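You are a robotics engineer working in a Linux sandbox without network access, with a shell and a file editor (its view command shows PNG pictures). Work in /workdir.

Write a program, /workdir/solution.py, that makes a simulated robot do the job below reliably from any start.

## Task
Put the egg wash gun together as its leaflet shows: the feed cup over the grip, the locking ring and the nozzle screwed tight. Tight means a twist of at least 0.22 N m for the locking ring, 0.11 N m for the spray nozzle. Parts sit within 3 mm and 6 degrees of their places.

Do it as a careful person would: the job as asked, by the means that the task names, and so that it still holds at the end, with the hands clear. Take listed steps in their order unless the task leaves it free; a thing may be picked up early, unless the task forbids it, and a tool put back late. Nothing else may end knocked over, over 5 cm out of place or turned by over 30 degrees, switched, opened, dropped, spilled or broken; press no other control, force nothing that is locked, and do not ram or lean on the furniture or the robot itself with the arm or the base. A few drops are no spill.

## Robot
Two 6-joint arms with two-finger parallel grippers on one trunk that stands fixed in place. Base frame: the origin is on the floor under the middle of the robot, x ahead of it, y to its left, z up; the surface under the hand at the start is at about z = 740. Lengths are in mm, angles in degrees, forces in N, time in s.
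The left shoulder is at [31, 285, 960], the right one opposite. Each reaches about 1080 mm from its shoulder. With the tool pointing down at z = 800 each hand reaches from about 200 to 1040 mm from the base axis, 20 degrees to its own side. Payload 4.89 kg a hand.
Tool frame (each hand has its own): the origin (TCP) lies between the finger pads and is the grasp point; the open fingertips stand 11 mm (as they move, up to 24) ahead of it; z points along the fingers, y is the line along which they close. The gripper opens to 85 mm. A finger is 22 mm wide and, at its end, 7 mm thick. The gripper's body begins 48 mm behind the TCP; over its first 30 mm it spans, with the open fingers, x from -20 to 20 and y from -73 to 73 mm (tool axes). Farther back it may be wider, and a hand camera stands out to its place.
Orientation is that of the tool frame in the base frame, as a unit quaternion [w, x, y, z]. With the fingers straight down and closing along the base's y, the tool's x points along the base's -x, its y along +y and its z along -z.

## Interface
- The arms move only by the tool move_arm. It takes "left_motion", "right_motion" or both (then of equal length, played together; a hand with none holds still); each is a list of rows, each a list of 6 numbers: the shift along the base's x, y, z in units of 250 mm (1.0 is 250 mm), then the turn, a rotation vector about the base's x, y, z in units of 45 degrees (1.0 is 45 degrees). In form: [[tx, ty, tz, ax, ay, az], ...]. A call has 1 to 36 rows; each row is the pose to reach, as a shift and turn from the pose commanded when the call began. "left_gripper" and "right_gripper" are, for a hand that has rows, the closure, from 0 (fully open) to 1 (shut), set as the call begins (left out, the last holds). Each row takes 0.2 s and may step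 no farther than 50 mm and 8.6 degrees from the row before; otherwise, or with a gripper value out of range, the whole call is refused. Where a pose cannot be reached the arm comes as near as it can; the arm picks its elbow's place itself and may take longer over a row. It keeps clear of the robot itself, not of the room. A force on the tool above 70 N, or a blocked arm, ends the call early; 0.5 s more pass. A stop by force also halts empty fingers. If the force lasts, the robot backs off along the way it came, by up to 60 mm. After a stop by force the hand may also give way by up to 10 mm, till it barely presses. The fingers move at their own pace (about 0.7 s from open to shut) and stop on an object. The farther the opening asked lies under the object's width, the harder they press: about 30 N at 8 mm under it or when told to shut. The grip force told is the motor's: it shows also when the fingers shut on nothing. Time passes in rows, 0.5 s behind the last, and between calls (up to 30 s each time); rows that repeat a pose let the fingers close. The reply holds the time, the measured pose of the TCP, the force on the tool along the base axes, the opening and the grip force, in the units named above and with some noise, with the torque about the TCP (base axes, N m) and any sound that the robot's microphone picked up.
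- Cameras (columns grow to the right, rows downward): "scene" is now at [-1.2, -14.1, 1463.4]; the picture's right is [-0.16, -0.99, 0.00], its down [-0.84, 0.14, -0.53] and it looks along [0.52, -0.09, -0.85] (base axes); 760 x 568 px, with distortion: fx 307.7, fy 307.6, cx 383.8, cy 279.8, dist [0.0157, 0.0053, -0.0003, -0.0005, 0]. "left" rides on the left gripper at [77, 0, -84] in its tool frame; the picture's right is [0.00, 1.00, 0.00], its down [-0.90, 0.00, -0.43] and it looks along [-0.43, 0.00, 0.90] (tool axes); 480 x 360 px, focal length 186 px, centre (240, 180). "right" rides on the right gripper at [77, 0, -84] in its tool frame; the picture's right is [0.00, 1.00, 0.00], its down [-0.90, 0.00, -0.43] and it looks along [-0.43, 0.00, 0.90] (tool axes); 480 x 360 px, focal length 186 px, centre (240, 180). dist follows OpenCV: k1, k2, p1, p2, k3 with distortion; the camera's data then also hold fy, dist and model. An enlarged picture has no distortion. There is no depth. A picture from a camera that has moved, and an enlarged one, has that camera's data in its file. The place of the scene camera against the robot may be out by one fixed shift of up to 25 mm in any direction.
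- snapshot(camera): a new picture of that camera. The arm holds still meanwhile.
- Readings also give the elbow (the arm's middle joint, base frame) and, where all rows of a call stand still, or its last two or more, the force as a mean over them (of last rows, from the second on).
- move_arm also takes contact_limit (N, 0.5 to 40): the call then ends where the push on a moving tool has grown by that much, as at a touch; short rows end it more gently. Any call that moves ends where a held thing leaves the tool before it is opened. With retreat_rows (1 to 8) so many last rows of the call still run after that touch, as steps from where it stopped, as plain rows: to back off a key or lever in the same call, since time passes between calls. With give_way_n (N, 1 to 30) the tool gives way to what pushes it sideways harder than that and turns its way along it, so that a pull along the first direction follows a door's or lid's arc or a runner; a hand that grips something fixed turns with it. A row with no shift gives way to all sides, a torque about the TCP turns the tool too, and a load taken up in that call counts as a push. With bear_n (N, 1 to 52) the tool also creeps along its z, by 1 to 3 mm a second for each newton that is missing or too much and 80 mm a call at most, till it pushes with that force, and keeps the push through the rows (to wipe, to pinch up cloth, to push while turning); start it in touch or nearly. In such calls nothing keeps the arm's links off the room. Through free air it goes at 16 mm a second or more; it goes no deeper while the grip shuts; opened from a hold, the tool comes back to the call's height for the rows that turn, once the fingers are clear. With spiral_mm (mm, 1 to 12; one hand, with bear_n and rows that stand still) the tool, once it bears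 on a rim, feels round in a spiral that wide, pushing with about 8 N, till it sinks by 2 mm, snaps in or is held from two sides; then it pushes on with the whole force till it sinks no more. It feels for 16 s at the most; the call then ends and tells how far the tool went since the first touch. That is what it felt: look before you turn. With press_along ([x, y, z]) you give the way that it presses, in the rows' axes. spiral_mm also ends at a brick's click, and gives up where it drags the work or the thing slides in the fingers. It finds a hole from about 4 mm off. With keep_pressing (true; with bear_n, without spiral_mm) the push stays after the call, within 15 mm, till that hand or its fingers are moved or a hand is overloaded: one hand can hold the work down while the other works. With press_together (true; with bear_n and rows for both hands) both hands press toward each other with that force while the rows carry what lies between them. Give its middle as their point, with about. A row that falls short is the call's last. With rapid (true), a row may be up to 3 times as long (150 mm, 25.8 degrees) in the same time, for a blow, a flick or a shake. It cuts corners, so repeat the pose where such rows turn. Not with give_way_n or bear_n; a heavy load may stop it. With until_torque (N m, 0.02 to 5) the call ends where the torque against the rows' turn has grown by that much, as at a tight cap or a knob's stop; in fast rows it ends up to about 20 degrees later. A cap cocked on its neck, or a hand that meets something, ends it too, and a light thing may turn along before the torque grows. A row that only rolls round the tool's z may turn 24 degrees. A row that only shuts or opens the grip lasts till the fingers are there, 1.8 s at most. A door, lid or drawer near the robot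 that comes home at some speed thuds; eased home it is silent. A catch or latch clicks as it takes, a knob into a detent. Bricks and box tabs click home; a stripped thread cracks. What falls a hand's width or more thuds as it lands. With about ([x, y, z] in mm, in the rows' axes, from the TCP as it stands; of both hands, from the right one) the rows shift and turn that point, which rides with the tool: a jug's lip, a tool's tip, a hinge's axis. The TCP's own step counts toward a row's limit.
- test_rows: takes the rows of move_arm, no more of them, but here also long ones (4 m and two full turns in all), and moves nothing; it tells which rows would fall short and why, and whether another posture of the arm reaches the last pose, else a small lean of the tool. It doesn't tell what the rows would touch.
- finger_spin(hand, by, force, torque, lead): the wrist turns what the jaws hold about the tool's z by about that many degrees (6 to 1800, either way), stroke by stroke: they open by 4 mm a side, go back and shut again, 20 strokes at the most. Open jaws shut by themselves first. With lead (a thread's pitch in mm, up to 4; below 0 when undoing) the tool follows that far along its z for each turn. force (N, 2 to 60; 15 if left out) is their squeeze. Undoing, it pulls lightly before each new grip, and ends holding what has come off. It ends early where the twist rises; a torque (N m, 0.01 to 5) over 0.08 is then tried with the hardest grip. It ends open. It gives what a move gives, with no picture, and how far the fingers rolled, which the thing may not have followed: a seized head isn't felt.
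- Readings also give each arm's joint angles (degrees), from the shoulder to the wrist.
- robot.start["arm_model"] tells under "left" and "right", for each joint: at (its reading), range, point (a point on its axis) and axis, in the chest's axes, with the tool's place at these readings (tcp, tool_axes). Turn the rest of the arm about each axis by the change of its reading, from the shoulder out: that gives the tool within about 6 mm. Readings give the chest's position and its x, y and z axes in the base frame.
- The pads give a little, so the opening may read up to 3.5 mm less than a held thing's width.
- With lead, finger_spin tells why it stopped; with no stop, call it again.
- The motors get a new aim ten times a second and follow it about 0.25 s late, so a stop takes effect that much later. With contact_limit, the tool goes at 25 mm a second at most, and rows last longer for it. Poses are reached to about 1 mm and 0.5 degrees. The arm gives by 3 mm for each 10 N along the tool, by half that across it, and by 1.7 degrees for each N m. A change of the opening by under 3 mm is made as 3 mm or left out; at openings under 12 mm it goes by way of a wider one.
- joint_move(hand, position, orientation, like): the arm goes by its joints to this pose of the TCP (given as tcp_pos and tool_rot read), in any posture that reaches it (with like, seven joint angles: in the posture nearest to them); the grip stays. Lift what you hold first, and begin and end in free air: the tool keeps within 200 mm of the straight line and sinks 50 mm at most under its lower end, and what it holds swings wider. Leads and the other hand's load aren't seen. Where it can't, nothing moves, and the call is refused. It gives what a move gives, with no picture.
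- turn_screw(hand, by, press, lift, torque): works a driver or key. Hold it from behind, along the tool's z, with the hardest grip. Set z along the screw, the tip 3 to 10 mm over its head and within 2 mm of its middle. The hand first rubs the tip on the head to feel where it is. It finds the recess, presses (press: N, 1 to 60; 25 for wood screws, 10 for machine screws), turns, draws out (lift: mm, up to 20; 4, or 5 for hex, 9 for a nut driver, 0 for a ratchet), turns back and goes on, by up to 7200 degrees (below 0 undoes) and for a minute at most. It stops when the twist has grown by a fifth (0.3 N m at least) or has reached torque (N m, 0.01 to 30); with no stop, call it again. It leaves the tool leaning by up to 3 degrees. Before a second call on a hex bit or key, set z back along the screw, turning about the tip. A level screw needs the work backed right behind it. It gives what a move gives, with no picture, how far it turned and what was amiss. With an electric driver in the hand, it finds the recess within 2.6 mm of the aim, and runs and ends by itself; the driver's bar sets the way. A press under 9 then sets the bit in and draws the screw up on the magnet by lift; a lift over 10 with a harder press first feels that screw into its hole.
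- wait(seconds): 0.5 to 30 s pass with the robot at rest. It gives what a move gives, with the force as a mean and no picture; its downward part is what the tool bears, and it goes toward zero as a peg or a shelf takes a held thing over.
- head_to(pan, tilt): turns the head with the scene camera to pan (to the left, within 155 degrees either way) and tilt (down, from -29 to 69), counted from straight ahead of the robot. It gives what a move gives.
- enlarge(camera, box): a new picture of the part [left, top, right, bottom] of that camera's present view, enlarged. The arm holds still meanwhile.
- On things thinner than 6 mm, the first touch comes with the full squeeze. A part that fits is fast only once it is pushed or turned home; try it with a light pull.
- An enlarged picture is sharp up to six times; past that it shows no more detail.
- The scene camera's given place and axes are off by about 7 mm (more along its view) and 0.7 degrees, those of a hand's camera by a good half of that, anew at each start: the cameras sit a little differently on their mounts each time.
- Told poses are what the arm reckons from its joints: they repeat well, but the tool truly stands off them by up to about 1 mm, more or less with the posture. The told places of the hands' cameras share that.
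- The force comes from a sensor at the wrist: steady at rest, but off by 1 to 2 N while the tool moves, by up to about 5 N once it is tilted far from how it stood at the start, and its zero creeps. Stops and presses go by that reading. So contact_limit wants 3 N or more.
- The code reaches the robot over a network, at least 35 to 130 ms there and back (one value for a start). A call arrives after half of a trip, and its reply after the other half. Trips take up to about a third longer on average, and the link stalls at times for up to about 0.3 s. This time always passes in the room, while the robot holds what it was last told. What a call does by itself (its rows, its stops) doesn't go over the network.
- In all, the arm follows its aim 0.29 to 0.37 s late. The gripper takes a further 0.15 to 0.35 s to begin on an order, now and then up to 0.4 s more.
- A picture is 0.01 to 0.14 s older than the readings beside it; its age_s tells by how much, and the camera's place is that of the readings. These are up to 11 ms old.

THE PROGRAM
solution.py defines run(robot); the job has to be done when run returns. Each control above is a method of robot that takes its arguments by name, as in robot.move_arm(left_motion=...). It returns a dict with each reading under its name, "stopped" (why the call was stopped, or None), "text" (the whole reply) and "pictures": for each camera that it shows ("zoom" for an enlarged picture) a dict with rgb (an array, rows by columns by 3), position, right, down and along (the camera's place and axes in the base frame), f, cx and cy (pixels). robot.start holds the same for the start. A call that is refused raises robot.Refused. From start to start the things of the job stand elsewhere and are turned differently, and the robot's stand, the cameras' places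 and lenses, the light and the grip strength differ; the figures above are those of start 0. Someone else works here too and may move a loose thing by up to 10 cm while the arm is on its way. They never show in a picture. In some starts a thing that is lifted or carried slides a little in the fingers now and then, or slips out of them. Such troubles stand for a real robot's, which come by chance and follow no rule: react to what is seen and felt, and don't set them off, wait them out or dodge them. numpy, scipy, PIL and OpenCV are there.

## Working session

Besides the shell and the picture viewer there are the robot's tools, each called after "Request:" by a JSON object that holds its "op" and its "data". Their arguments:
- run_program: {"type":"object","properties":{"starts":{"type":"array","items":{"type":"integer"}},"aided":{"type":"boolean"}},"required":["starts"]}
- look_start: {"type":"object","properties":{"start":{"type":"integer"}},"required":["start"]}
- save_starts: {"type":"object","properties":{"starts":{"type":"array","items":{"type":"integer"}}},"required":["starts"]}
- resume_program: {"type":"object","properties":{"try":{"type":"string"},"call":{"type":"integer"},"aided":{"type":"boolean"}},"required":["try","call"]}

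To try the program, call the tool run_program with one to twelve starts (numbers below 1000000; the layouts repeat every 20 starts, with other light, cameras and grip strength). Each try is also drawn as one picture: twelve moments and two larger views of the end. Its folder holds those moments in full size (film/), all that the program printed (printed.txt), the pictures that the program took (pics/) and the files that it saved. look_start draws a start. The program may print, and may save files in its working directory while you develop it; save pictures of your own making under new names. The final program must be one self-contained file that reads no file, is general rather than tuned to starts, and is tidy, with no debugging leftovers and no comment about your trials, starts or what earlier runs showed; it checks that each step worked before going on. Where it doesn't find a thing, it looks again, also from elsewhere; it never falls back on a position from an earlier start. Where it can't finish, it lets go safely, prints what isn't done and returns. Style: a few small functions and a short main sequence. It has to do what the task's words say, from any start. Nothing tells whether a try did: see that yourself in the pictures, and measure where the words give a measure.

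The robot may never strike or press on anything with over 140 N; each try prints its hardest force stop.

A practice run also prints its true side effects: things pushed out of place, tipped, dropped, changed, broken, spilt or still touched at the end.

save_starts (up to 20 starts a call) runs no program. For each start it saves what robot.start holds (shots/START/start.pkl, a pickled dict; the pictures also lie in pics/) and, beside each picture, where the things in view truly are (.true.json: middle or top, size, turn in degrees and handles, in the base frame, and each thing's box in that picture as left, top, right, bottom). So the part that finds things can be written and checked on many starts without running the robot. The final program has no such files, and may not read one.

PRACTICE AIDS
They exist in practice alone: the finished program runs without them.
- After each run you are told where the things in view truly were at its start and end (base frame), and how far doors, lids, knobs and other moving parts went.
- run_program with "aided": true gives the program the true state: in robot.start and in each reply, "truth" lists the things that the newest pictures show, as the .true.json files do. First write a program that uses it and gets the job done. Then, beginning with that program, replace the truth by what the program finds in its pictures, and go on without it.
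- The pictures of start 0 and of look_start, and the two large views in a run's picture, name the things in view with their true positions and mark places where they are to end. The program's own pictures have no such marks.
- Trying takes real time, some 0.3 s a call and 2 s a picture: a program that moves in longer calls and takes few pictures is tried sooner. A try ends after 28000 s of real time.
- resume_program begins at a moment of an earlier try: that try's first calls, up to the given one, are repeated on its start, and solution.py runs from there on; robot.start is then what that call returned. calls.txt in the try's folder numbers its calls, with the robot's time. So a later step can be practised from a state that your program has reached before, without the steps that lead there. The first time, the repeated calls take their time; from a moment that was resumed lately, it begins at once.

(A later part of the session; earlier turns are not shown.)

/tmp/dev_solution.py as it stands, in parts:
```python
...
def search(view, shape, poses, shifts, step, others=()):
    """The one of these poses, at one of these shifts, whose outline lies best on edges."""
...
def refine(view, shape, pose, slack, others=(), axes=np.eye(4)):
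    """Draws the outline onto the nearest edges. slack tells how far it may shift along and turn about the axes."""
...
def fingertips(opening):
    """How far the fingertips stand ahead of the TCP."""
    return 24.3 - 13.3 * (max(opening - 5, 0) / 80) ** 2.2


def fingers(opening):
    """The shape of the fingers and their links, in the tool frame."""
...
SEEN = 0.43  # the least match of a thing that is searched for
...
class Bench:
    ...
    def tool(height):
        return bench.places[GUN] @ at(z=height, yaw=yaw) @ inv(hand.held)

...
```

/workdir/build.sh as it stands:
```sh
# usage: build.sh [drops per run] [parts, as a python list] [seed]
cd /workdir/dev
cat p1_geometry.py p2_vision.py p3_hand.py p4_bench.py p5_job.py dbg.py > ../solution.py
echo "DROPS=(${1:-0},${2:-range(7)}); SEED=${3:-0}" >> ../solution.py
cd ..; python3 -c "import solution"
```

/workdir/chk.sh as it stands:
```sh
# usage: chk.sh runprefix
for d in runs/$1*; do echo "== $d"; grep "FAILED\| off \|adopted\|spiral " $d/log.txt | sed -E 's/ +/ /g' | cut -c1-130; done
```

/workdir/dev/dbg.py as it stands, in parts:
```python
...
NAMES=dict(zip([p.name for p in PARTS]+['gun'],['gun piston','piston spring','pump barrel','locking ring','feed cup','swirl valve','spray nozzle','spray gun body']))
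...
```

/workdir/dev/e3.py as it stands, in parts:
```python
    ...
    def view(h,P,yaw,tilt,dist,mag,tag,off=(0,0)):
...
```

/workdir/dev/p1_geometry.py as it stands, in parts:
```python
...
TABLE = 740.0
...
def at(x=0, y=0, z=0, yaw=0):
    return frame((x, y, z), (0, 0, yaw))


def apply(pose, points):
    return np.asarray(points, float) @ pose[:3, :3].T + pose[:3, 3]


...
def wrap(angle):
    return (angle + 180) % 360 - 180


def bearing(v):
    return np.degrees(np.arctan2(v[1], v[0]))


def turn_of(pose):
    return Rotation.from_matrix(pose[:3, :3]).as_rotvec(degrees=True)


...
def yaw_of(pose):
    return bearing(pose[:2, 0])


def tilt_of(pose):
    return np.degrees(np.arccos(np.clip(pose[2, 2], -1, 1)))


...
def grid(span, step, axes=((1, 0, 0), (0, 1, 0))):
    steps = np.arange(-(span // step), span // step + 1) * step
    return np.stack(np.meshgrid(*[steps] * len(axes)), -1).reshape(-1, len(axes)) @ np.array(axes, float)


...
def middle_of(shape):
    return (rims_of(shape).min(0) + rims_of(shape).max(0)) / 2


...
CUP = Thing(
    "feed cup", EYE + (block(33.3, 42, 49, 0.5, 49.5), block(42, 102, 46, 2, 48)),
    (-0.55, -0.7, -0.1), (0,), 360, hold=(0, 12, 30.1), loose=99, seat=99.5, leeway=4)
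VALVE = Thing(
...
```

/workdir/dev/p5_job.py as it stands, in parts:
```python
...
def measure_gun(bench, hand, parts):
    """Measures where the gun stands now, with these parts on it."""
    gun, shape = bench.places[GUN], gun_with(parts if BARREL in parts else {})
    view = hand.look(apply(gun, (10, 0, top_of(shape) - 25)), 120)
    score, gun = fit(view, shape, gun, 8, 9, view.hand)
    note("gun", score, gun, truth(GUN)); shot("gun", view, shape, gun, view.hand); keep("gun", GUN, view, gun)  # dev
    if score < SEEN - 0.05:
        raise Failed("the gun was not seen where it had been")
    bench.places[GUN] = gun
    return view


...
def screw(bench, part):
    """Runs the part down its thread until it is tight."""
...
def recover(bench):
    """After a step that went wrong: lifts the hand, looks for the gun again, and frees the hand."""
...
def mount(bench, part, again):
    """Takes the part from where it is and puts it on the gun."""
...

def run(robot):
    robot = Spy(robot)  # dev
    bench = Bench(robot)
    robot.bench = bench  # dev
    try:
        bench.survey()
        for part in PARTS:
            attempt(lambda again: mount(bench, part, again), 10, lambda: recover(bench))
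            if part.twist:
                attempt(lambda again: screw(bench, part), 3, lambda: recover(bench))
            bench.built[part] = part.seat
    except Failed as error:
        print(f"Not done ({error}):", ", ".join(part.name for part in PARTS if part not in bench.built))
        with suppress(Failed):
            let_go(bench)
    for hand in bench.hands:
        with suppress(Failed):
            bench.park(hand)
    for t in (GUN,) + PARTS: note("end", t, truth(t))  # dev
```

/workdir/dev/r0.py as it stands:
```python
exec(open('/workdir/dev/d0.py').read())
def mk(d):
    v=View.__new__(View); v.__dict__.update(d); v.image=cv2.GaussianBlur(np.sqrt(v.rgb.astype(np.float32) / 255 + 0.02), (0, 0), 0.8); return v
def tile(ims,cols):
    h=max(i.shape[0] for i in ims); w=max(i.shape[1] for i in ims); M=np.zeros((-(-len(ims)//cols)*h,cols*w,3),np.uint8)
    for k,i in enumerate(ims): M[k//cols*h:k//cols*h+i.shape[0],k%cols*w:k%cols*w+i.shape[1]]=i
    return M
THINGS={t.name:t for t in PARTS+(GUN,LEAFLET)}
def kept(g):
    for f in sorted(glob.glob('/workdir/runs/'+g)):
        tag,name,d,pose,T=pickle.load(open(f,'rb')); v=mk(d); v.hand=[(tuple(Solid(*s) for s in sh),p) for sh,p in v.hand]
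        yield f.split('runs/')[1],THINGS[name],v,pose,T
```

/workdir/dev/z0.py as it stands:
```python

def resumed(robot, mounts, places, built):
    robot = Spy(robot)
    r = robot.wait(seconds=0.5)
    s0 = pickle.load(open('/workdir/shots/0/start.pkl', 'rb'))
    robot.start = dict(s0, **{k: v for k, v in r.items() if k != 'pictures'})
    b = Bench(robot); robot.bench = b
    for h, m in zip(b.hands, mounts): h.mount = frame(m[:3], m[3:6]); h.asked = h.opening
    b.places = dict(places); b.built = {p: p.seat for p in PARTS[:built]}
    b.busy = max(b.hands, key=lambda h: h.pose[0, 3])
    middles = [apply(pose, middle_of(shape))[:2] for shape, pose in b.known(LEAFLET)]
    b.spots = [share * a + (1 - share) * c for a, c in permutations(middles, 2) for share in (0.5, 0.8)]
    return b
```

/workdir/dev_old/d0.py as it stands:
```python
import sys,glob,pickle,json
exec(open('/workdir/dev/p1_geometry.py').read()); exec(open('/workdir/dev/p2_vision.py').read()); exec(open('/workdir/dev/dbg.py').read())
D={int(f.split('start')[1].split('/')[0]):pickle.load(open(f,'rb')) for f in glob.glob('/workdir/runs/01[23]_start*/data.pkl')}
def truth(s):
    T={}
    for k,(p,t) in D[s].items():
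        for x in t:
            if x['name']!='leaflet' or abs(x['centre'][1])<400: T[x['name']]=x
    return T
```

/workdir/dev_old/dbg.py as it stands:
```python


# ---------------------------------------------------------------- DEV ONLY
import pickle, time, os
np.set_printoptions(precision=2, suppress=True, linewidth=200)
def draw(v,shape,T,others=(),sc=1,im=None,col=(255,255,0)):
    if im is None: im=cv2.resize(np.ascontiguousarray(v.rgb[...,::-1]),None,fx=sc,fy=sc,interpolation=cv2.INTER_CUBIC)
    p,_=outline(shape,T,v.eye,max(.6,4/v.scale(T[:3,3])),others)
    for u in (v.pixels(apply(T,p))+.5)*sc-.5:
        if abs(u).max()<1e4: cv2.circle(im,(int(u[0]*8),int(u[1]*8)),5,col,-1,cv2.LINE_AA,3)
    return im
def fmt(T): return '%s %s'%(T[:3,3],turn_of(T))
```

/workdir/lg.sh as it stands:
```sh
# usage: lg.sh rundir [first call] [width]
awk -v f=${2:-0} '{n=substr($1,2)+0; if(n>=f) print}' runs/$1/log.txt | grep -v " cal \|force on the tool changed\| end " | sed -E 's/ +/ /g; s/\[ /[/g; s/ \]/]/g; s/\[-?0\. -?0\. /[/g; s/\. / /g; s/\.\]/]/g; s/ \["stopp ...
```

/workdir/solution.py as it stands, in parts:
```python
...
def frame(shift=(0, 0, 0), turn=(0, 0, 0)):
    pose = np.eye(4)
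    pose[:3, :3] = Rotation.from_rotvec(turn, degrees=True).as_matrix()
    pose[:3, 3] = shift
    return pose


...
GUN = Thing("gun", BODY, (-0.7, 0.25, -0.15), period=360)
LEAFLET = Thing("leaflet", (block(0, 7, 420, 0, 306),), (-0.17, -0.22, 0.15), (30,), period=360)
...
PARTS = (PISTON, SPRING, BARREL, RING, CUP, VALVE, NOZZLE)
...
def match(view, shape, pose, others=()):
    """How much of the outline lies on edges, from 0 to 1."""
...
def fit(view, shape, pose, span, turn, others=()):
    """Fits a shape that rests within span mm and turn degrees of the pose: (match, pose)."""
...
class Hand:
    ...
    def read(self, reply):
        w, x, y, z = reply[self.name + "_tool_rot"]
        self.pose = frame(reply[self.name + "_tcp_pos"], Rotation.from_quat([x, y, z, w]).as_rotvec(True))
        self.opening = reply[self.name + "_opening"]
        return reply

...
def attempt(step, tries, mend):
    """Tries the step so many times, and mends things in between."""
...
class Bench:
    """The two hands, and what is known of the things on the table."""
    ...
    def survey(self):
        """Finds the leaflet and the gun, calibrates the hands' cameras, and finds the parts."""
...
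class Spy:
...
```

Request:
{"op": "resume_program", "data": {"try": "047_start127", "call": 216, "aided": true}}

```text
start 127: the program ran to its end; ended at 751 s after 80 calls; force stops 0; side effects: none; picture: runs/049_start127/film.png
truly, at the start (base frame, mm): spray gun body middle [563.0, -122.0, 786.0], turned -103.0 degrees; gun piston middle [572.0, 136.0, 766.0], turned 24.0 degrees; piston spring middle [658.0, 134.0, 750.0], turned -137.0 degrees; pump barrel middle [369.0, -10.0, 776.0], turned 123.0 degrees; feed cup middle [406.0, -219.0, 765.0], turned 72.0 degrees; swirl valve middle [456.0, -55.0, 748.0], turned 98.0 degrees; locking ring middle [411.0, 92.0, 751.0], turned 36.0 degrees; spray nozzle middle [505.0, 97.0, 754.0], turned 61.0 degrees; leaflet middle [797.0, 11.0, 873.0], turned -92.0 degrees
truly, at the end (base frame, mm): spray gun body middle [551.0, -117.0, 786.0], turned -115.0 degrees; pump barrel middle [577.0, -63.0, 853.0], turned 126.0 degrees; feed cup middle [558.0, -103.0, 863.0], turned -114.0 degrees; swirl valve middle [456.0, -55.0, 748.0], turned 98.0 degrees; locking ring middle [576.0, -63.0, 830.0], turned 15.0 degrees; spray nozzle middle [505.0, 97.0, 754.0], turned 61.0 degrees; leaflet middle [797.0, 11.0, 873.0], turned -92.0 degrees
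```

```bash
cd /workdir; d=$(ls runs | tail -1); sh lg.sh $d 0 190
```

```text
#0 todo {}
#1 pick feed cup 241.4 right tilt 0 roll 67 width 30.1 put tilt 0 roll -136
#7 hover feed cup 0.66 [392.7 -260.5 739.5] [72.0] T:[392.1 -261.5] [72] t0
#10 gripped 30.0 19.1 [0.2 0.79 0.44]
#12 load feed cup 0.46 30.0 [0.17 -0.25 -0.12] x0.3 t0.7 exp [392.5 -260.5 750.7] [72.0] T:[392.1 -262.5 751] [72] t0
#14 force [-0.6, 0.2, -0.4] [-0.02, -0.1, 0.0]
#17 gun 0.52 [576.0 -61.5] [-114.1] T:[576.3 -62.6] [-115] t0
#19 load feed cup 0.55 30.0 [0.05 2.4 1.4] x1.5 t-1.2 exp [576.2 -61.9 923.6] [-114.2] T:[576.1 -60.1 924] [-114] t0
#22 down stopped in row 10 (right hand): the forc 19.0 T:[576.1 -61.1 858] [-114] t0
#23 load feed cup 0.37 30.0 [-0.2] x0.1 t-0.0 exp [576 -62 858] [-0 0.14 -114.2] T:[576.1 -61.1 858] [-114] t0
#24 move_arm stopped in row 3 (right hand): it sank and bears again, or is held from two sides; the commanded pose is now the measured one ['the right tool went since the first touch: [-0.5,
#24 spiral 0.31 [0.8, -1.2, 1.3] [575.5 -63.4 839.3] [0.41 0.14 -114.2] T:[576.1 -62.1 839] [-114] t0
#24 inserted True
#25 truth T:[576.1 -62.1 839] [-114] t0 T:[576.3 -62.6] [-115] t0
#27 load feed cup 0.57 30.0 [0.33 2.3 1.7] x1.1 t-1.2 exp [575.5 -63.4 888.6] [0.41 0.14 -114.2] T:[576.1 -62.1 889] [-114] t0
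#30 TRY 2 0 0 0.50 None T:[576.1 -62.1 840] [-114] t0 T:[576.3 -62.6] [-115] t0
#32 load feed cup 0.58 30.0 [0.29 2.1 1.4] x1.1 t-1.0 exp [575.5 -63.6 889.4] [-0.14 -0.27 -114.2] T:[576.1 -62.1 890] [-114] t0
#35 TRY -2 0 0 33.1 None T:[577.1 -58.1 873] [-114] t0 T:[576.3 -62.6] [-115] t0
#36 move_arm stopped in row 3 (right hand): it sank and bears again, or is held from two sides; the commanded pose is now the measured one ['the right tool went since the first touch: [-1.1,
#38 TRY -2 0 0 0.19 None T:[576.1 -62.1 840] [-114] t0 T:[576.3 -62.6] [-115] t0
#40 load feed cup 0.53 30.0 [0.43 1.9 1.0] x1.1 t-0.5 exp [575.5 -63.6 888.4] [-0.54 -0.68 -114.3] T:[576.1 -62.1 889] [-114] t0
#43 TRY 0 2 0 18.5 None T:[578.1 -61.1 857] [-114] t1 T:[576.3 -62.6] [-115] t0
#44 move_arm stopped in row 3 (right hand): it sank and bears again, or is held from two sides; the commanded pose is now the measured one ['the right tool went since the first touch: [-1.6,
#46 TRY 0 2 0 0.10 None T:[576.8 -62.4 840] [-115] t0 T:[576.3 -62.6] [-115] t0
#48 load feed cup 0.51 30.0 [0.8 2.2 1.0] x1.4 t0.1 exp [576.1 -63.6 888.5] [0.41 -0.14 -114.4] T:[576.8 -62.4 889] [-115] t0
#51 TRY 0 -2 0 31.4 None T:[575.8 -59.4 871] [-115] t0 T:[576.3 -62.6] [-115] t0
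#52 move_arm stopped in row 3 (right hand): it sank and bears again, or is held from two sides; the commanded pose is now the measured one ['the right tool went since the first touch: [0.4, 
#54 TRY 0 -2 0 0.19 None T:[576.8 -62.4 840] [-115] t0 T:[576.3 -62.6] [-115] t0
#56 load feed cup 0.53 30.0 [0.64 1.9 1.3] x0.9 t-0.5 exp [575.6 -63.5 888.9] [-0.27 -0.41 -114.3] T:[576.8 -62.4 890] [-115] t0
#59 TRY 0 0 4 18.6 None T:[576.2 -61 857] [-110] t1 T:[576.3 -62.6] [-115] t0
#60 move_arm stopped in row 3 (right hand): it sank and bears again, or is held from two sides; the commanded pose is now the measured one ['the right tool went since the first touch: [0.0, 
#62 TRY 0 0 4 0.00 None T:[577.0 -62.2 839] [-111] t0 T:[576.3 -62.6] [-115] t0
#64 load feed cup 0.50 30.0 [0.35 2.0 0.52] x1.5 t0.6 exp [575.8 -63.4 888.4] [0.27 0.13 -110.5] T:[577.0 -62.2 889] [-111] t0
#67 TRY 0 0 -4 18.9 None T:[576.6 -60.9 858] [-119] t0 T:[576.3 -62.6] [-115] t0
#68 move_arm stopped in row 3 (right hand): it sank and bears again, or is held from two sides; the commanded pose is now the measured one ['the right tool went since the first touch: [-0.1,
#70 TRY 0 0 -4 -0.20 None T:[576.6 -62.9 840] [-119] t0 T:[576.3 -62.6] [-115] t0
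#72 load feed cup 0.55 30.0 [0.58 2.2 1.5] x1.2 t-0.7 exp [575.7 -63.4 889.2] [-0.14 -0.14 -118.4] T:[576.6 -62.9 890] [-119] t0
#75 TRY 3.5 0 0 -0.20 None T:[576.1 -62.1 840] [-114] t0 T:[576.3 -62.6] [-115] t0
#80 gun 0.47 [576.3 -61.6] [-115.8] T:[576.3 -62.6] [-115] t0
#80 sits feed cup 0.55 0.91 [576.2 -61.7 840.4] [-115.7] T:[576.1 -62.1 835] [-114] t3
#80 sits True
```

```bash
cd /workdir; sh lg.sh 047_start122 200 190 | head -32; for s in 125 126 127; do echo $s; grep "finger_spin\|gun 0" runs/047_start$s/log.txt | sed -E 's/ +/ /g; s/the twist at the wrist rose to the torque asked for/TQ/g' | cut -c1-110 | grep -B1 -A1 finger_spin | head -6; done
```

```text
#204 gun 0.53 [592.2 14.9] [-61.1] T:[590.9 14.4] [-61] t0
#204 sits locking ring 0.72 -0.38 [592.3 14.9 825.3] [-61.1] T:[592 15 826] [-147] t0
#209 finger_spin None ['fingers rolled: 900.0', 'strokes: 7']
#209 spin -0.10
#210 finger_spin the twist at the wrist rose to the torque asked for ['fingers rolled: 176.0', 'strokes: 4', 'stopped: the twist at the wrist rose to the torque asked for']
#210 spin 20.8
#211 finger_spin the twist at the wrist rose to the torque asked for ['fingers rolled: 0.0', 'strokes: 2', 'stopped: the twist at the wrist rose to the torque asked for']
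#211 spin 28.0
#215 gun 0.38 [591.9 14.7] [-64.0] T:[591.4 14.2] [-76] t0
#215 FAILED the gun was not seen where it had been
#218 confirm gun 0.44 [592.1 14.4] [-76.5] T:[591.4 14.2] [-76] t0
#224 finger_spin the twist at the wrist rose to the torque asked for ['fingers rolled: 0.0', 'strokes: 2', 'stopped: the twist at the wrist rose to the torque asked for']
#224 spin -0.60
#225 finger_spin None ['fingers rolled: 12.0', 'strokes: 2']
#225 spin 15.3
#229 gun 0.46 [593.2 15.3] [-82.8] T:[591.8 14.9] [-87] t0
#229 sits locking ring 0.70 -0.00 [593.2 15.2 819.5] [-82.8] T:[592 15 820] [169] t0
#229 pick feed cup 237.2 right tilt 0 roll 90 width 49 put tilt 0 roll -105
#233 hover feed cup 0.63 [688.6 -286.6 739.5] [96.0] T:[688.6 -286.4] [96] t0
#236 gripped 49.1 43.6 [-0.1 0.04 -0.13]
#238 load feed cup 0.44 48.7 [0.3 0.1 -1.6] x0.3 t1.3 exp [688.7 -286.5 751.2] [96.0] T:[688.6 -286.4 746] [96] t1
#242 gun 0.54 [593.0 15.7] [-86.8] T:[591.8 14.9] [-87] t0
#244 load feed cup 0.59 48.7 [0.37 0.91 -10.1] x2.0 t-1.8 exp [592.8 15.8 924.6] [-0 0.25 -87.0] T:[592.6 16.6 913] [-87] t2
#244 adopted
#247 down stopped in row 14 (right hand): the forc 0.19 T:[591.8 15.5 840] [-86] t0
#251 gun 0.48 [593.0 15.3] [-88.5] T:[591.8 14.9] [-87] t0
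#251 sits feed cup 0.54 -0.15 [593.1 15.3 839.3] [-88.4] T:[592.6 15.6 835] [-87] t3
#251 pick swirl valve 241.4 right tilt 0 roll 33 width 12.8 put tilt 0 roll 3
#255 hover swirl valve 0.68 [542.2 -181.3] [0] T:[541 -181] [-82] t0
#258 gripped 12.8 33.7 [-0.41 -0.73 -0.62]
#260 load swirl valve 0.63 12.8 [0.26 0.23 -0.28] x0.1 t-0.5 exp [542.5 -181.5 751.7] [-0] T:[542 -182 752] [-82] t0
#262 move_arm stopped in row 12 (right hand): the held thing left the tool; the commanded pose is now the measured one ['heard: thud', 'stopped in row 12 (right hand): the held thing left th
125
#369 gun 0.57 [649.43 25.76 740. ] [ 0. 0. -49.66] T:[649.43 25.96 740. ] [ 0. 0. -50.] t0
#374 finger_spin None ['fingers rolled: 900.0', 'strokes: 7']
#375 finger_spin TQ ['fingers rolled: 172.0', 'strokes: 4', 'stopped: TQ']
#376 finger_spin TQ ['fingers rolled: 0.0', 'strokes: 2', 'stopped: TQ']
#380 gun 0.51 [648.72 27.39 740. ] [ 0. 0. -56.08] T:[649.1 27.43 740. ] [ 0. 0. -59.] t0
--
126
#197 gun 0.57 [451.1 -43.07 740. ] [ 0. 0. 121.17] T:[451.9 -42.43 740. ] [ 0. 0. 121.] t0
#202 finger_spin None ['fingers rolled: 900.0', 'strokes: 7']
#203 finger_spin TQ ['fingers rolled: 172.0', 'strokes: 4', 'stopped: TQ']
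#204 finger_spin TQ ['fingers rolled: 0.0', 'strokes: 2', 'stopped: TQ']
#208 gun 0.47 [450.86 -42.41 740. ] [ 0. 0. 113.85] T:[450.54 -42.38 740. ] [ 0. 0. 107.] t0
--
127
#205 gun 0.51 [575.96 -63.79 740. ] [ -0. -0. -104.22] T:[576.5 -63.54 740. ] [ -0. -0. -103.] t0
#210 finger_spin None ['fingers rolled: 900.0', 'strokes: 7']
#211 finger_spin TQ ['fingers rolled: 174.0', 'strokes: 4', 'stopped: TQ']
#212 finger_spin TQ ['fingers rolled: 0.0', 'strokes: 2', 'stopped: TQ']
#216 gun 0.49 [576.16 -63.04 740. ] [ -0. -0. -113.79] T:[576.36 -62.62 740. ] [ -0. -0. -115.] t0
```

```bash
cd /workdir; cat > res.py <<'E'
# usage: res.py rundir call built  -> appends a run() that goes on from that call
import sys,re,ast
d,call,built=sys.argv[1],int(sys.argv[2]),int(sys.argv[3])
nums=lambda s:[float(x) for x in re.findall(r'-?\d+\.?\d*',s)]
mounts=[];places={}
for l in open(f'runs/{d}/log.txt'):
    n=int(l.split()[0][1:])
    if n>call: break
    if ' mount [' in l: mounts.append(nums(l[l.index('['):])[:6])
    m=re.match(r'#\d+ (?:confirm )?([a-z ]+) (0\.\d+) (\[.*?\]) (\[.*?\])',l)
    if m and (' confirm ' in l or m[1]=='gun') and float(m[2])>0.37: places[m[1]]=(nums(m[3]),nums(m[4]))
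src=f'''
def run(robot):
    T={{t.name:t for t in PARTS+(GUN,LEAFLET)}}
    b=resumed(robot,{mounts[-2:]},{{T[k]:frame(*v) for k,v in {places}.items() if T[k] not in PARTS[:{built}]}},{built})
    {sys.argv[4] if len(sys.argv)>4 else "assemble(b)"}
'''
open('solution.py','a').write(open('dev/z0.py').read()+src)
E
python3 - <<'E'
def sub(f,a,b):
    s=open(f).read(); assert s.count(a)==1,(f,a,s.count(a)); open(f,'w').write(s.replace(a,b))
sub('dev/p5_job.py','fit(view, shape, gun, 8, 9, view.hand)','fit(view, shape, gun, 8, 18, view.hand)')
sub('dev/p5_job.py','''def run(robot):
    robot = Spy(robot)  # dev
    bench = Bench(robot)
    robot.bench = bench  # dev
    try:
        bench.survey()
        for part in PARTS:
            attempt(lambda again: mount(bench, part, again), 10, lambda: recover(bench))
            if part.twist:
                attempt(lambda again: screw(bench, part), 3, lambda: recover(bench))
            bench.built[part] = part.seat
''','''def fasten(bench, part):
    """Puts the part on the gun, and screws it tight if it has a thread."""
    attempt(lambda again: mount(bench, part, again), 10, lambda: recover(bench))
    if part.twist:
        attempt(lambda again: screw(bench, part), 3, lambda: recover(bench))
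    bench.built[part] = part.seat


def run(robot):
    robot = Spy(robot)  # dev
    bench = Bench(robot)
    robot.bench = bench  # dev
    try:
        bench.survey()
        for part in PARTS:
            fasten(bench, part)
''')
E
sh build.sh; python3 res.py 047_start122 229 4 "fasten(b,CUP)"; tail -4 solution.py | cut -c1-400
```

```text
def run(robot):
    T={t.name:t for t in PARTS+(GUN,LEAFLET)}
    b=resumed(robot,[[1.54, 2.58, 2.53, -0.48, 0.6, 0.26], [2.97, -0.63, -2.06, 0.33, 0.42, 0.36]],{T[k]:frame(*v) for k,v in {'leaflet': ([783.9, 10.28, 740.0], [1.49, 29.98, -5.56]), 'gun': ([593.23, 15.32, 740.0], [0.0, 0.0, -82.88]), 'swirl valve': ([542.18, -181.19, 740.0], [0.0, 0.0, 0.0]), 'locking ring': ([472.99, -57.35, 740.0], [0.0, 0.0, 0.0]), 'spring': ([493.13, -164.48, 740.0], [0.0,
    fasten(b,CUP)
```

Request:
{"op": "resume_program", "data": {"try": "047_start122", "call": 229, "aided": true}}

```text
start 122: the program ran to its end; ended at 743 s after 31 calls; force stops 0; side effects: none; picture: runs/050_start122/film.png
truly, at the start (base frame, mm): spray gun body middle [620.0, -38.0, 786.0], turned -61.0 degrees; gun piston middle [725.0, -99.0, 766.0], turned -100.0 degrees; piston spring middle [493.0, -165.0, 750.0], turned -62.0 degrees; pump barrel middle [582.0, 146.0, 776.0], turned 70.0 degrees; feed cup middle [684.0, -242.0, 765.0], turned 96.0 degrees; swirl valve middle [541.0, -181.0, 748.0], turned -82.0 degrees; locking ring middle [472.0, -58.0, 751.0], turned -146.0 degrees; spray nozzle middle [673.0, 180.0, 754.0], turned 160.0 degrees; leaflet middle [888.0, 3.0, 873.0], turned -96.0 degrees; cube tin middle [715.0, -610.0, 767.0], turned -90.0 degrees
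truly, at the end (base frame, mm): spray gun body middle [600.0, -44.0, 786.0], turned -83.0 degrees; gun piston middle [592.0, 15.0, 832.0], turned -108.0 degrees; piston spring middle [593.0, 15.0, 821.0], turned -60.0 degrees; pump barrel middle [592.0, 15.0, 853.0], turned 38.0 degrees; feed cup middle [598.0, -29.0, 863.0], turned -82.0 degrees; swirl valve middle [541.0, -181.0, 748.0], turned -82.0 degrees; locking ring middle [592.0, 15.0, 830.0], turned 174.0 degrees; spray nozzle middle [673.0, 180.0, 754.0], turned 160.0 degrees; leaflet middle [888.0, 3.0, 873.0], turned -96.0 degrees
```

```bash
cd /workdir; d=$(ls runs | tail -1); sh lg.sh $d 0 190; echo; sh lg.sh 047_start124 217 190 | head -8;  sh build.sh; python3 res.py 047_start124 217 4 "fasten(b,CUP)"
```

```text
#0 todo {}
#1 pick feed cup 240.8 right tilt 0 roll 96 width 30.1 put tilt 0 roll -111
#5 hover feed cup 0.67 [688.9 -286.4 739.5] [95.9] T:[688.6 -286.4] [96] t0
#8 gripped 30.0 43.2 [0.4 -0.69 0.14]
#10 load feed cup 0.47 30.0 [0.69 -0.2 -0.64] x0.9 t1.8 exp [689.0 -286.1 751.3] [-0.13 -0.13 95.9] T:[688.4 -286.3 748] [97] t2
#14 gun 0.48 [593.0 15.4] [-86.3] T:[591.8 14.9] [-87] t0
#16 load feed cup 0.32 29.6 [0.44 0.64 0.01] x0.7 t0.6 exp [593.2 14.8 924.2] [-0.12 0.25 -86.6] T:[593.5 15.3 914] [-83] t6
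#19 down stopped in row 10 (right hand): the forc 20.1 T:[593.5 16.3 849] [-83] t6
#20 load feed cup 0.35 29.6 [-0.37] x0.2 t-0.0 exp [593.4 15.4 859.1] [0.13 -0.13 -86.1] T:[593.5 16.3 849] [-83] t6
#21 move_arm stopped in row 3 (right hand): it sank and bears again, or is held from two sides; the commanded pose is now the measured one ['the right tool went since the first touch: [-0.5,
#21 spiral 12.6 [-0.2, 0.1, -0.6] [592.2 14.1 851.6] [-0.63 -0.13 -87.0] T:[592.3 15.4 842] [-84] t6
#22 down stopped in row 3 (right hand): the force 11.8 T:[592.3 15.4 841] [-84] t6
#23 load feed cup 0.33 29.6 [0.03] x0.0 t0.0 exp [592.1 14.2 850.8] [-0.63 -0.13 -87.0] T:[592.3 15.4 841] [-84] t6
#24 move_arm stopped in row 3 (right hand): it sank and bears again, or is held from two sides; the commanded pose is now the measured one ['the right tool went since the first touch: [-0.6,
#24 spiral 5.1 [-1.4, -3.2, -0.1] [591.5 14.7 844.1] [-1.3 -0.51 -85.9] T:[591.5 15.3 837] [-83] t4
#25 down stopped in row 3 (right hand): the force 4.6 T:[591.5 15.3 837] [-83] t4
#26 load feed cup 0.34 29.6 [0.04] x0.0 t-0.0 exp [591.5 14.8 843.6] [-1.1 -0.51 -86.0] T:[591.5 15.3 837] [-83] t4
#27 move_arm stopped in row 3 (right hand): it sank and bears again, or is held from two sides; the commanded pose is now the measured one ['the right tool went since the first touch: [-0.6,
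#27 spiral 0.84 [2.7, 4.1, -0.9] [591.6 13.3 839.8] [-1.3 -1.5 -83.7] T:[591.2 15.0 838] [-80] t2
#31 gun 0.49 [592.9 15.1] [-83.1] T:[592.6 15.5] [-83] t0
#31 sits feed cup 0.53 -0.11 [592.9 15.0 839.3] [-83.1] T:[591.7 15.2 835] [-82] t3

#217 gun 0.55 [503.5 2.4] [80.1] T:[502.6 2.7] [81] t0
#217 sits locking ring 0.72 -0.08 [503.4 2.4 819.4] [80.1] T:[503 3 820] [-54] t0
#217 pick feed cup 243.7 right tilt 0 roll -23 width 49 put tilt 0 roll 45
#223 hover feed cup 0.62 [419.3 -155.2 739.5] [-7.1] T:[418.6 -154.5] [-7] t0
#226 gripped 48.7 35.3 [0.45 -0.36 0.87]
#228 load feed cup 0.59 48.7 [-0 -0.22 0.32] x0.2 t0.6 exp [419.2 -155.8 750.6] [0.11 0 -7.1] T:[418.6 -155.5 751] [-7] t0
#232 gun 0.56 [503.2 2.0] [80.4] T:[502.6 2.7] [81] t0
#234 load feed cup 0.56 48.7 [0.22 -1.2 -9.5] x1.9 t-0.1 exp [503.1 1.6 923.8] [0.18 0.25 80.5] T:[503.0 0.85 909] [81] t3
```

Request:
{"op": "resume_program", "data": {"try": "047_start124", "call": 217, "aided": true}}

```text
start 124: the program ran to its end; ended at 690 s after 32 calls; force stops 0; side effects: none; picture: runs/051_start124/film.png
truly, at the start (base frame, mm): spray gun body middle [509.0, 61.0, 786.0], turned 86.0 degrees; gun piston middle [436.0, 22.0, 766.0], turned -30.0 degrees; piston spring middle [442.0, -44.0, 750.0], turned -173.0 degrees; pump barrel middle [395.0, 152.0, 776.0], turned -59.0 degrees; feed cup middle [463.0, -160.0, 765.0], turned -7.0 degrees; swirl valve middle [304.0, 50.0, 748.0], turned -100.0 degrees; locking ring middle [586.0, 257.0, 751.0], turned -31.0 degrees; spray nozzle middle [609.0, 174.0, 754.0], turned 17.0 degrees; leaflet middle [791.0, 23.0, 873.0], turned -96.0 degrees
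truly, at the end (base frame, mm): spray gun body middle [511.0, 61.0, 786.0], turned 83.0 degrees; gun piston middle [503.0, 1.0, 832.0], turned -53.0 degrees; piston spring middle [503.0, 1.0, 821.0], turned 176.0 degrees; pump barrel middle [503.0, 1.0, 853.0], turned -37.0 degrees; feed cup middle [509.0, 45.0, 865.0], turned 83.0 degrees; swirl valve middle [304.0, 50.0, 748.0], turned -100.0 degrees; locking ring middle [503.0, 1.0, 830.0], turned -52.0 degrees; spray nozzle middle [609.0, 174.0, 754.0], turned 17.0 degrees; leaflet middle [791.0, 23.0, 873.0], turned -96.0 degrees
```

```bash
cd /workdir; d=$(ls runs | tail -1); sh lg.sh $d 0 190
```

```text
#0 todo {}
#1 pick feed cup 244.0 right tilt 0 roll -26 width 30.1 put tilt 0 roll 49
#7 hover feed cup 0.70 [419.9 -155.7 739.5] [-7.1] T:[418.6 -154.5] [-7] t0
#10 gripped 29.9 35.3 [0.17 -0.28 0.44]
#12 load feed cup 0.48 29.9 [-0.38 -0.28 0.24] x0.4 t0.5 exp [419.6 -156.1 751.2] [0 0.11 -7.1] T:[418.5 -155.3 752] [-6] t0
#16 gun 0.49 [503.3 2.2] [80.6] T:[502.6 2.7] [81] t0
#18 load feed cup 0.33 29.6 [0.5 -1.5 0.4] x1.2 t-0.5 exp [503.5 2.6 924.2] [-0.08 0.14 80.5] T:[503.1 1.4 917] [85] t4
#21 down stopped in row 10 (right hand): the forc 19.1 T:[503.1 2.4 851] [85] t4
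#22 load feed cup 0.32 29.6 [-0.13] x0.1 t0.0 exp [503.0 3.5 858.1] [0.04 0.02 80.5] T:[503.1 2.4 851] [85] t4
#23 move_arm stopped in row 3 (right hand): it sank and bears again, or is held from two sides; the commanded pose is now the measured one ['the right tool went since the first touch: [-0.3,
#23 spiral 10.6 [0.6, 0.2, 0.1] [503.1 4.3 849.6] [0.04 -0.48 80.1] T:[502.3 2.5 843] [84] t4
#24 down stopped in row 3 (right hand): the force 9.0 T:[502.3 2.5 842] [84] t4
#25 load feed cup 0.31 29.6 [0.07] x0.0 t0.0 exp [502.9 4.4 848] [0.17 -0.48 80.1] T:[502.3 2.5 842] [84] t4
#26 move_arm stopped in row 3 (right hand): it sank and bears again, or is held from two sides; the commanded pose is now the measured one ['the right tool went since the first touch: [0.4, 
#26 spiral 2.8 [-0.7, -1.4, 0.7] [503.6 2.5 841.8] [0.29 -0.85 79.8] T:[503.3 1.5 836] [84] t3
#30 gun 0.55 [503.9 0.35] [83.4] T:[503.6 1.4] [83] t0
#30 sits feed cup 0.60 3.3 [503.8 0.46 842.8] [83.7] T:[503.5 0.63 836] [83] t3
#32 gun 0.59 [503.9 0.63] [81.5] T:[503.6 1.4] [83] t0
#32 sits feed cup 0.67 2.1 [504.1 0.72 841.6] [81.6] T:[503.5 0.63 836] [83] t3
```

```bash
cd /workdir; cat dev/d0.py; cat > dev/r16.py <<'E'
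exec(open('/workdir/dev/r0.py').read())
import sys
def check(view,part,expected,wide):
    shape=part.shape; tool=view.tool
    op=2*abs(view.hand[0][0][0].y)-7
    hidden=[(fingers(op)+fingers(op-2.4),tool)]
    axes=at(yaw=bearing(tool[:2,1])-90)
    def fitted(start):
        pose=refine(view,shape,start,(2,1,2,0,3,3*wide*(part is CUP)),hidden,axes)
        return match(view,shape,pose,hidden),pose
    score,pose=fitted(expected); s0=score
    if score<SEEN:
        pivot=frame(tool[:3,3])@axes
        pad=apply(tool,(0,0,fingertips(op)-12)); pivot=frame(pad)@axes
        poses=[pivot@frame(turn=(0,t,y))@inv(pivot)@expected for t in range(-12,13,4) for y in ((-4,0,4) if part is CUP else (0,))] if wide else [expected]
        slid=fitted(search(view,shape,poses,grid(14,1,axes[:3,(0,2)].T),1,hidden))
        score,pose=slid if slid[0]>score+0.15 else (score,pose)
    return s0,score,pose
n=0
for f,part,v,exp,T in kept(sys.argv[1]+'/k*_load.pkl'):
    if not hasattr(v,'tool') or exp[2,3]<TABLE+0: continue
    n+=1
    a=check(v,part,exp,0)
    if a[0]>=SEEN and part is not CUP: continue
    b=check(v,part,exp,1)
    t=T[NAMES[part.name]]
    if a[0]>=SEEN and norm(turn_of(b[2]@inv(exp)))<2 : continue
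    print(f[:22],part.name[:6],'s0 %.2f'%a[0],*['| %.2f %s t%.0f y%.0f'%(r[1],apply(r[2],middle_of(part.shape))-apply(exp,middle_of(part.shape)),tilt_of(r[2]),wrap(yaw_of(r[2])-yaw_of(exp))) for r in (a,b)],'T',np.array(t['centre'])-apply(exp,middle_of(part.shape)),t['tilt'])
print(n)
E
sh build.sh; python3 dev/r16.py '05[01]*'; python3 dev/r16.py '04[5679]*' | sed -E 's/ +/ /g; s/(\.[0-9])[0-9]( |\])/\1\2/g'
```

```text
import sys,glob,pickle,json,time
for f in ('p1_geometry','p2_vision','p3_hand','dbg'): exec(open('/workdir/dev/%s.py'%f).read())
def start_truth(s):
    T={}
    for f in glob.glob('/workdir/shots/%d/pics/*.true.json'%(s%20)):
        d=json.load(open(f)); d=d if isinstance(d,list) else d.get('things',d)
        for x in d:
            if x['name']!='leaflet' or abs(x['centre'][1])<400: T[x['name']]=x
    return T
def scene_data(g='01[23]'): return {int(f.split('start')[1].split('/')[0]):pickle.load(open(f,'rb')) for f in glob.glob('/workdir/runs/%s_start*/data.pkl'%g)}Traceback (most recent call last):
  File "/workdir/dev/r16.py", line 23, in <module>
    a=check(v,part,exp,0)
  File "/workdir/dev/r16.py", line 12, in check
    if score<SEEN:
             ^^^^
NameError: name 'SEEN' is not defined. Did you mean: 'SEED'?
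Traceback (most recent call last):
  File "/workdir/dev/r16.py", line 23, in <module>
    a=check(v,part,exp,0)
  File "/workdir/dev/r16.py", line 12, in check
    if score<SEEN:
             ^^^^
NameError: name 'SEEN' is not defined. Did you mean: 'SEED'?
```

```bash
cd /workdir; sed -i "s/'p3_hand','dbg'/'p3_hand','p4_bench','p5_job','dbg'/" dev/d0.py; python3 dev/r16.py '05[01]*'; python3 dev/r16.py '04[5679]*' | sed -E 's/ +/ /g; s/(\.[0-9])[0-9]( |\])/\1\2/g'
```

```text
050_start122/k016_load feed c s0 0.32 | 0.32 [0.44 0.64 0.01] t1 y-0 | 0.50 [ 3.28  1.98 -3.73] t7 y4 T [ 3.13 -0.45 -4.13] 6
050_start122/k020_load feed c s0 0.34 | 0.34 [ 0.12  0.59 -0.15] t1 y-0 | 0.33 [-0.32  0.62  0.3 ] t0 y-1 T [ 2.69 -0.16 -4.11] 6
050_start122/k023_load feed c s0 0.32 | 0.32 [0.09 0.05 0.06] t0 y0 | 0.33 [ 0.02  0.21 -0.19] t0 y-1 T [ 2.45 -0.13 -4.17] 6
050_start122/k026_load feed c s0 0.30 | 0.30 [-0.2   0.89  1.05] t2 y-0 | 0.32 [-0.39  0.77  0.55] t1 y-1 T [ 2.32 -0.98 -3.4 ] 4
051_start124/k018_load feed c s0 0.33 | 0.33 [ 0.5  -1.51  0.4 ] t0 y0 | 0.33 [-0.28 -1.53  0.43] t0 y1 T [-3.72  0.5  -3.09] 4
051_start124/k022_load feed c s0 0.32 | 0.32 [ 0.45 -0.07 -0.19] t0 y0 | 0.34 [-0.06 -1.    0.42] t0 y1 T [-3.22  0.67 -3.11] 4
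051_start124/k025_load feed c s0 0.29 | 0.29 [ 0.46  0.32 -0.23] t0 y-0 | 0.29 [ 0.48  0.26 -0.21] t0 y-0 T [-3.27 -0.05 -2.33] 4
9
045_start113/k130_load piston s0 0.2 | 0.2 [0.7 0.1 0.1] t1 y-0 | 0.3 [-6.8 -3.1 14.6] t8 y-0 T [ 0.6 -0.4 0.3] 0
045_start113/k531_load swirl s0 0.3 | 0.3 [0.3 0.0 0.0] t1 y0 | 0.5 [9.5 4.4 6.2] t12 y0 T [0.7 0.4 0.9] 0
045_start114/k260_load piston s0 0.3 | 0.3 [-0.0 0.2 0.8 ] t1 y-0 | 0.3 [-0.0 0.2 0.8 ] t1 y-0 T [-0.2 -0.0 0.0] 1
045_start114/k264_load piston s0 0.3 | 0.5 [-8.2 -8.4 -5.8] t1 y-0 | 0.5 [-8.2 -8.4 -5.8] t1 y-0 T [-0.2 -0.4 -0.8] 1
045_start114/k427_load feed c s0 0.2 | 0.5 [ 0.8 0.7 -10.8 ] t2 y0 | 0.5 [ 0.8 0.9 -10.7] t2 y-0 T [ 0.3 0.5 -10.8] 3
045_start116/k463_load feed c s0 0.3 | 0.6 [ 0.6 0.8 -6.9] t1 y0 | 0.4 [ 0.2 0.1 -1.7] t0 y1 T [-1.2 0.8 -7.4] 1
045_start118/k131_load piston s0 0.3 | 0.6 [-0.4 0.1 -4.6] t1 y0 | 0.6 [-0.4 0.1 -4.6] t1 y0 T [-0.9 0.3 -4.7] 0
045_start118/k443_load pump b s0 0.2 | 0.2 [ 0.0 0.2 -0.5] t100 y0 | 0.2 [ 0.0 0.2 -0.5] t100 y0 T [ -4.9 2.1 -13.3] 101
045_start118/k511_load pump b s0 0.4 | 0.4 [-0.0 -0.2 -1.1] t96 y-0 | 0.4 [-0.0 -0.2 -1.1] t96 y-0 T [-1.2 -0.4 -4.1] 94
045_start118/k638_load lockin s0 0.3 | 0.6 [ 0.9 -0.3 1.5 ] t0 y-0 | 0.6 [ 0.9 -0.3 1.5 ] t0 y-0 T [ 0.1 -0.7 2.3 ] 0
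046_start121/k314_load spray s0 0.1 | 0.7 [ 0.5 0.6 -1.5] t2 y-0 | 0.7 [ 0.5 0.6 -1.5] t2 y-0 T [-0.1 -0.4 -1.8] 0
047_start122/k244_load feed c s0 0.3 | 0.5 [ 0.3 0.9 -10.1] t2 y-0 | 0.5 [ 0.4 0.8 -10.1] t2 y0 T [-0.1 -0.4 -9.5] 2
047_start122/k363_load swirl s0 0.3 | 0.8 [-1.8 -1.2 -0.3] t1 y0 | 0.8 [-1.8 -1.2 -0.3] t1 y0 T [ 0.6 0.3 -0.7] 0
047_start123/k256_load lockin s0 0.4 | 0.6 [-0.0 0.1 2. ] t0 y0 | 0.6 [-0.0 0.1 2. ] t0 y0 T [0.6 0.0 2.2 ] 0
047_start123/k337_load spray s0 0.2 | 0.4 [-7.4 0.0 -0.6] t0 y0 | 0.6 [-4.8 0.6 -0.1] t9 y0 T [ 0.4 -0.2 -0.9] 1
047_start123/k341_load spray s0 0.3 | 0.7 [ 7.7 0.7 -0.7] t2 y0 | 0.5 [-4.9 -0.0 3.1] t9 y0 T [ 8.0 -0.3 -0.1] 4
047_start124/k234_load feed c s0 0.3 | 0.5 [ 0.2 -1.2 -9.5] t0 y0 | 0.5 [ 0.2 -1.2 -9.5] t0 y-0 T [ -0.3 0.5 -10.8] 3
047_start129/k192_load lockin s0 0.2 | 0.5 [-1.8 -2.0 6.8] t1 y-0 | 0.6 [ 0.2 -0.9 4.4] t1 y-0 T [ 0.3 -0.2 5. ] 0
244
```

```bash
cd /workdir; for f in runs/0[234]*/log.txt; do awk -v f=$f '/ pick /{p=$3" "$4; c=$1} /INJECT/{inj=1} /FAILED.*left the tool/{ if(!inj) print f, p, c, $1; inj=0}' $f; done | sed 's/runs.//; s/.log.txt//' | awk '{print}' | column -c 200
```

```text
bash: column: command not found
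```

```bash
cd /workdir; for f in runs/0[234]*/log.txt; do awk -v f=$f '/ pick /{p=$3" "$4; c=$1} /INJECT/{inj=1} /FAILED.*left the tool/{ if(!inj) print f, p, c, $1; inj=0}' $f; done | sed 's/runs.//; s/.log.txt//' | paste - - -; ls runs | wc -l
```

```text
035_start23 pump barrel #162 #172	035_start24 swirl valve #241 #255	037_start24 feed cup #228 #241
038_start100 pump barrel #161 #172	038_start100 pump barrel #222 #236	038_start101 pump barrel #157 #171
038_start102 spray nozzle #393 #403	039_start100 pump barrel #161 #171	039_start100 pump barrel #221 #235
045_start113 spray nozzle #538 #549	045_start118 pump barrel #303 #314	045_start118 pump barrel #369 #382
045_start118 pump barrel #434 #444	047_start122 swirl valve #251 #262	047_start123 spring 245.20 #129 #139
047_start125 piston 241.10 #125 #138	047_start125 piston 237.85 #188 #198	047_start129 feed cup #213 #223
047_start129 spray nozzle #313 #323		
128
```

```bash
cd /workdir; sh lg.sh 047_start129 213 150 | head -14; sed -i 's/hold=(0, 12, 30.1), loose=99, seat=99.5, leeway=4/hold=(0, 12, 30.1), loose=99, seat=99.5, leeway=1.5/' dev/p1_geometry.py; sh build.sh; python3 res.py 047_start129 213 4 "fasten(b,CUP)"
```

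```text
#213 gun 0.53 [557.2 75.8] [-100.0] T:[557.4 76.9] [-101] t0
#213 sits locking ring 0.74 -0.03 [557.1 75.8 819.4] [-100.0] T:[557 77 820] [63] t0
#213 pick feed cup 242.8 right tilt 0 roll 6 width 49 put tilt 0 roll -130
#217 hover feed cup 0.67 [346.3 -260.9 739.5] [12.8] T:[346.4 -260.0] [13] t0
#220 gripped 48.6 41.0 [-0.34 -0.34 -0.13]
#222 load feed cup 0.62 48.6 [0.42 -0.93 0.7] x1.0 t0.2 exp [346.5 -261.3 751.0] [-0 0.11 12.8] T:[347.4 -261.0 752] [13] t0
#223 move_arm stopped in row 7 (right hand): the held thing left the tool; the commanded pose is now the measured one ['stopped in row 7 (right hand):
#223 FAILED stopped in row 7 (right hand): the held thing left the tool; the commanded pose is now the measured one
#229 confirm gun 0.59 [557.2 77.6] [-100.8] T:[557.4 76.9] [-101] t0
#263 candidate feed cup 0.65 0.00
#266 confirm feed cup 0.68 [345.5 -256.2 739.5] [12.3] T:[345.4 -255.0] [13] t0
#266 pick feed cup 238.7 right tilt 0 roll 5 width 49 put tilt 0 roll -131
#270 hover feed cup 0.65 [345.3 -256.2 739.5] [12.3] T:[345.4 -255.0] [13] t0
#273 gripped 48.6 40.8 [-0.74 -0.13 -0.63]
```

Request:
{"op": "resume_program", "data": {"try": "047_start129", "call": 213, "aided": true}}

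```text
start 129: the program ran to its end; ended at 764 s after 77 calls; force stops 0; side effects: none; picture: runs/052_start129/film.png
truly, at the start (base frame, mm): spray gun body middle [549.0, 19.0, 786.0], turned -97.0 degrees; gun piston middle [361.0, 158.0, 766.0], turned 119.0 degrees; piston spring middle [461.0, 64.0, 750.0], turned -14.0 degrees; pump barrel middle [369.0, 104.0, 776.0], turned 99.0 degrees; feed cup middle [390.0, -250.0, 765.0], turned 13.0 degrees; swirl valve middle [446.0, 6.0, 748.0], turned 42.0 degrees; locking ring middle [412.0, -115.0, 751.0], turned 75.0 degrees; spray nozzle middle [544.0, 171.0, 754.0], turned -142.0 degrees; leaflet middle [795.0, -49.0, 873.0], turned -103.0 degrees; cube tin middle [615.0, -610.0, 767.0], turned -90.0 degrees; cube tin middle [715.0, -610.0, 767.0], turned -90.0 degrees
truly, at the end (base frame, mm): spray gun body middle [546.0, 18.0, 786.0], turned -101.0 degrees; gun piston middle [557.0, 77.0, 832.0], turned 169.0 degrees; piston spring middle [557.0, 77.0, 821.0], turned -27.0 degrees; pump barrel middle [557.0, 77.0, 853.0], turned 139.0 degrees; feed cup middle [549.0, 33.0, 863.0], turned -101.0 degrees; swirl valve middle [446.0, 6.0, 748.0], turned 42.0 degrees; locking ring middle [557.0, 77.0, 830.0], turned 63.0 degrees; spray nozzle middle [544.0, 171.0, 754.0], turned -142.0 degrees; leaflet middle [795.0, -49.0, 873.0], turned -103.0 degrees
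```

```bash
cd /workdir; d=$(ls runs | tail -1); sh lg.sh $d 0 170 | head -50
```

```text
#0 todo {}
#1 pick feed cup 242.1 right tilt 0 roll 8 width 30.1 put tilt 0 roll -134
#5 hover feed cup 0.74 [346.7 -260.7 739.5] [12.7] T:[346.4 -260.0] [13] t0
#8 gripped 30.1 40.8 [0.19 -0.55 0.64]
#10 load feed cup 0.52 30.1 [0.2 -0.77 0.16] x0.8 t0.6 exp [346.6 -260.7 751.4] [0.11 0 12.7] T:[346.6 -260.8 752] [14] t0
#11 move_arm stopped in row 7 (right hand): the held thing left the tool; the commanded pose is now the measured one ['stopped in row 7 (right hand): the held thing left 
#11 FAILED stopped in row 7 (right hand): the held thing left the tool; the commanded pose is now the measured one
#17 confirm gun 0.59 [557.0 77.5] [-100.8] T:[557.4 76.9] [-101] t0
#51 candidate feed cup 0.65 0.00
#54 confirm feed cup 0.68 [343.3 -263.6 739.5] [18.0] T:[343.4 -261.8] [18] t0
#54 pick feed cup 237.9 right tilt 0 roll 14 width 30.1 put tilt 0 roll -135
#58 hover feed cup 0.74 [343.3 -263.2 739.5] [18.2] T:[343.4 -261.8] [18] t0
#61 gripped 30.1 41.4 [-0.03 0.21 0.04]
#63 load feed cup 0.52 30.1 [0.22 -0.57 0.18] x0.6 t0.4 exp [343.0 -262.9 751.5] [-0 0.12 18.2] T:[343.7 -262.5 752] [19] t0
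#67 gun 0.54 [557.2 75.7] [-100.8] T:[557.4 76.9] [-101] t0
#69 load feed cup 0.48 30.1 [0.53 0.07 0.52] x0.5 t0.7 exp [557.8 75.5 923.4] [0.1 0.21 -100.7] T:[557.7 76.0 924] [-100] t0
#72 down stopped in row 14 (right hand): the forc 0.00 T:[556.7 77.0 840] [-100] t0
#77 gun 0.52 [557.3 75.5] [-101.0] T:[557.4 76.9] [-101] t0
#77 sits feed cup 0.60 1.1 [557.6 75.3 840.6] [-101.9] T:[557.5 76.8 835] [-101] t3
```

```bash
cd /workdir; for f in runs/0[345]*/log.txt; do grep -B1 "FAILED the gun was not seen" $f | grep " gun 0" | sed -E "s/ +/ /g; s/ 740\. \]/]/g; s/\[ ?-?0\. -?0\. /[/g; s|^|${f:5:12} |"; done | cut -c1-120; echo; cat runs/04[5679]*/log.txt runs/05*/log.txt | grep "^#[0-9]* gun 0" | awk '{print $3}' | sort -n | head -20 | tr '\n' ' '
```

```text
039_start100 #445 gun 0.37 [470.9 31.4] [-30.26] T:[472.28 32.06] [142.] t0
047_start122 #215 gun 0.38 [591.9 14.77] [-64.06] T:[591.48 14.22] [-76.] t0
047_start127 #241 gun 0.37 [576.01 -61.92] [-113.61] T:[576.36 -62.62] [-115.] t0

0.37 0.38 0.39 0.45 0.46 0.47 0.47 0.48 0.48 0.48 0.49 0.49 0.49 0.49 0.49 0.49 0.49 0.49 0.49 0.49 
```

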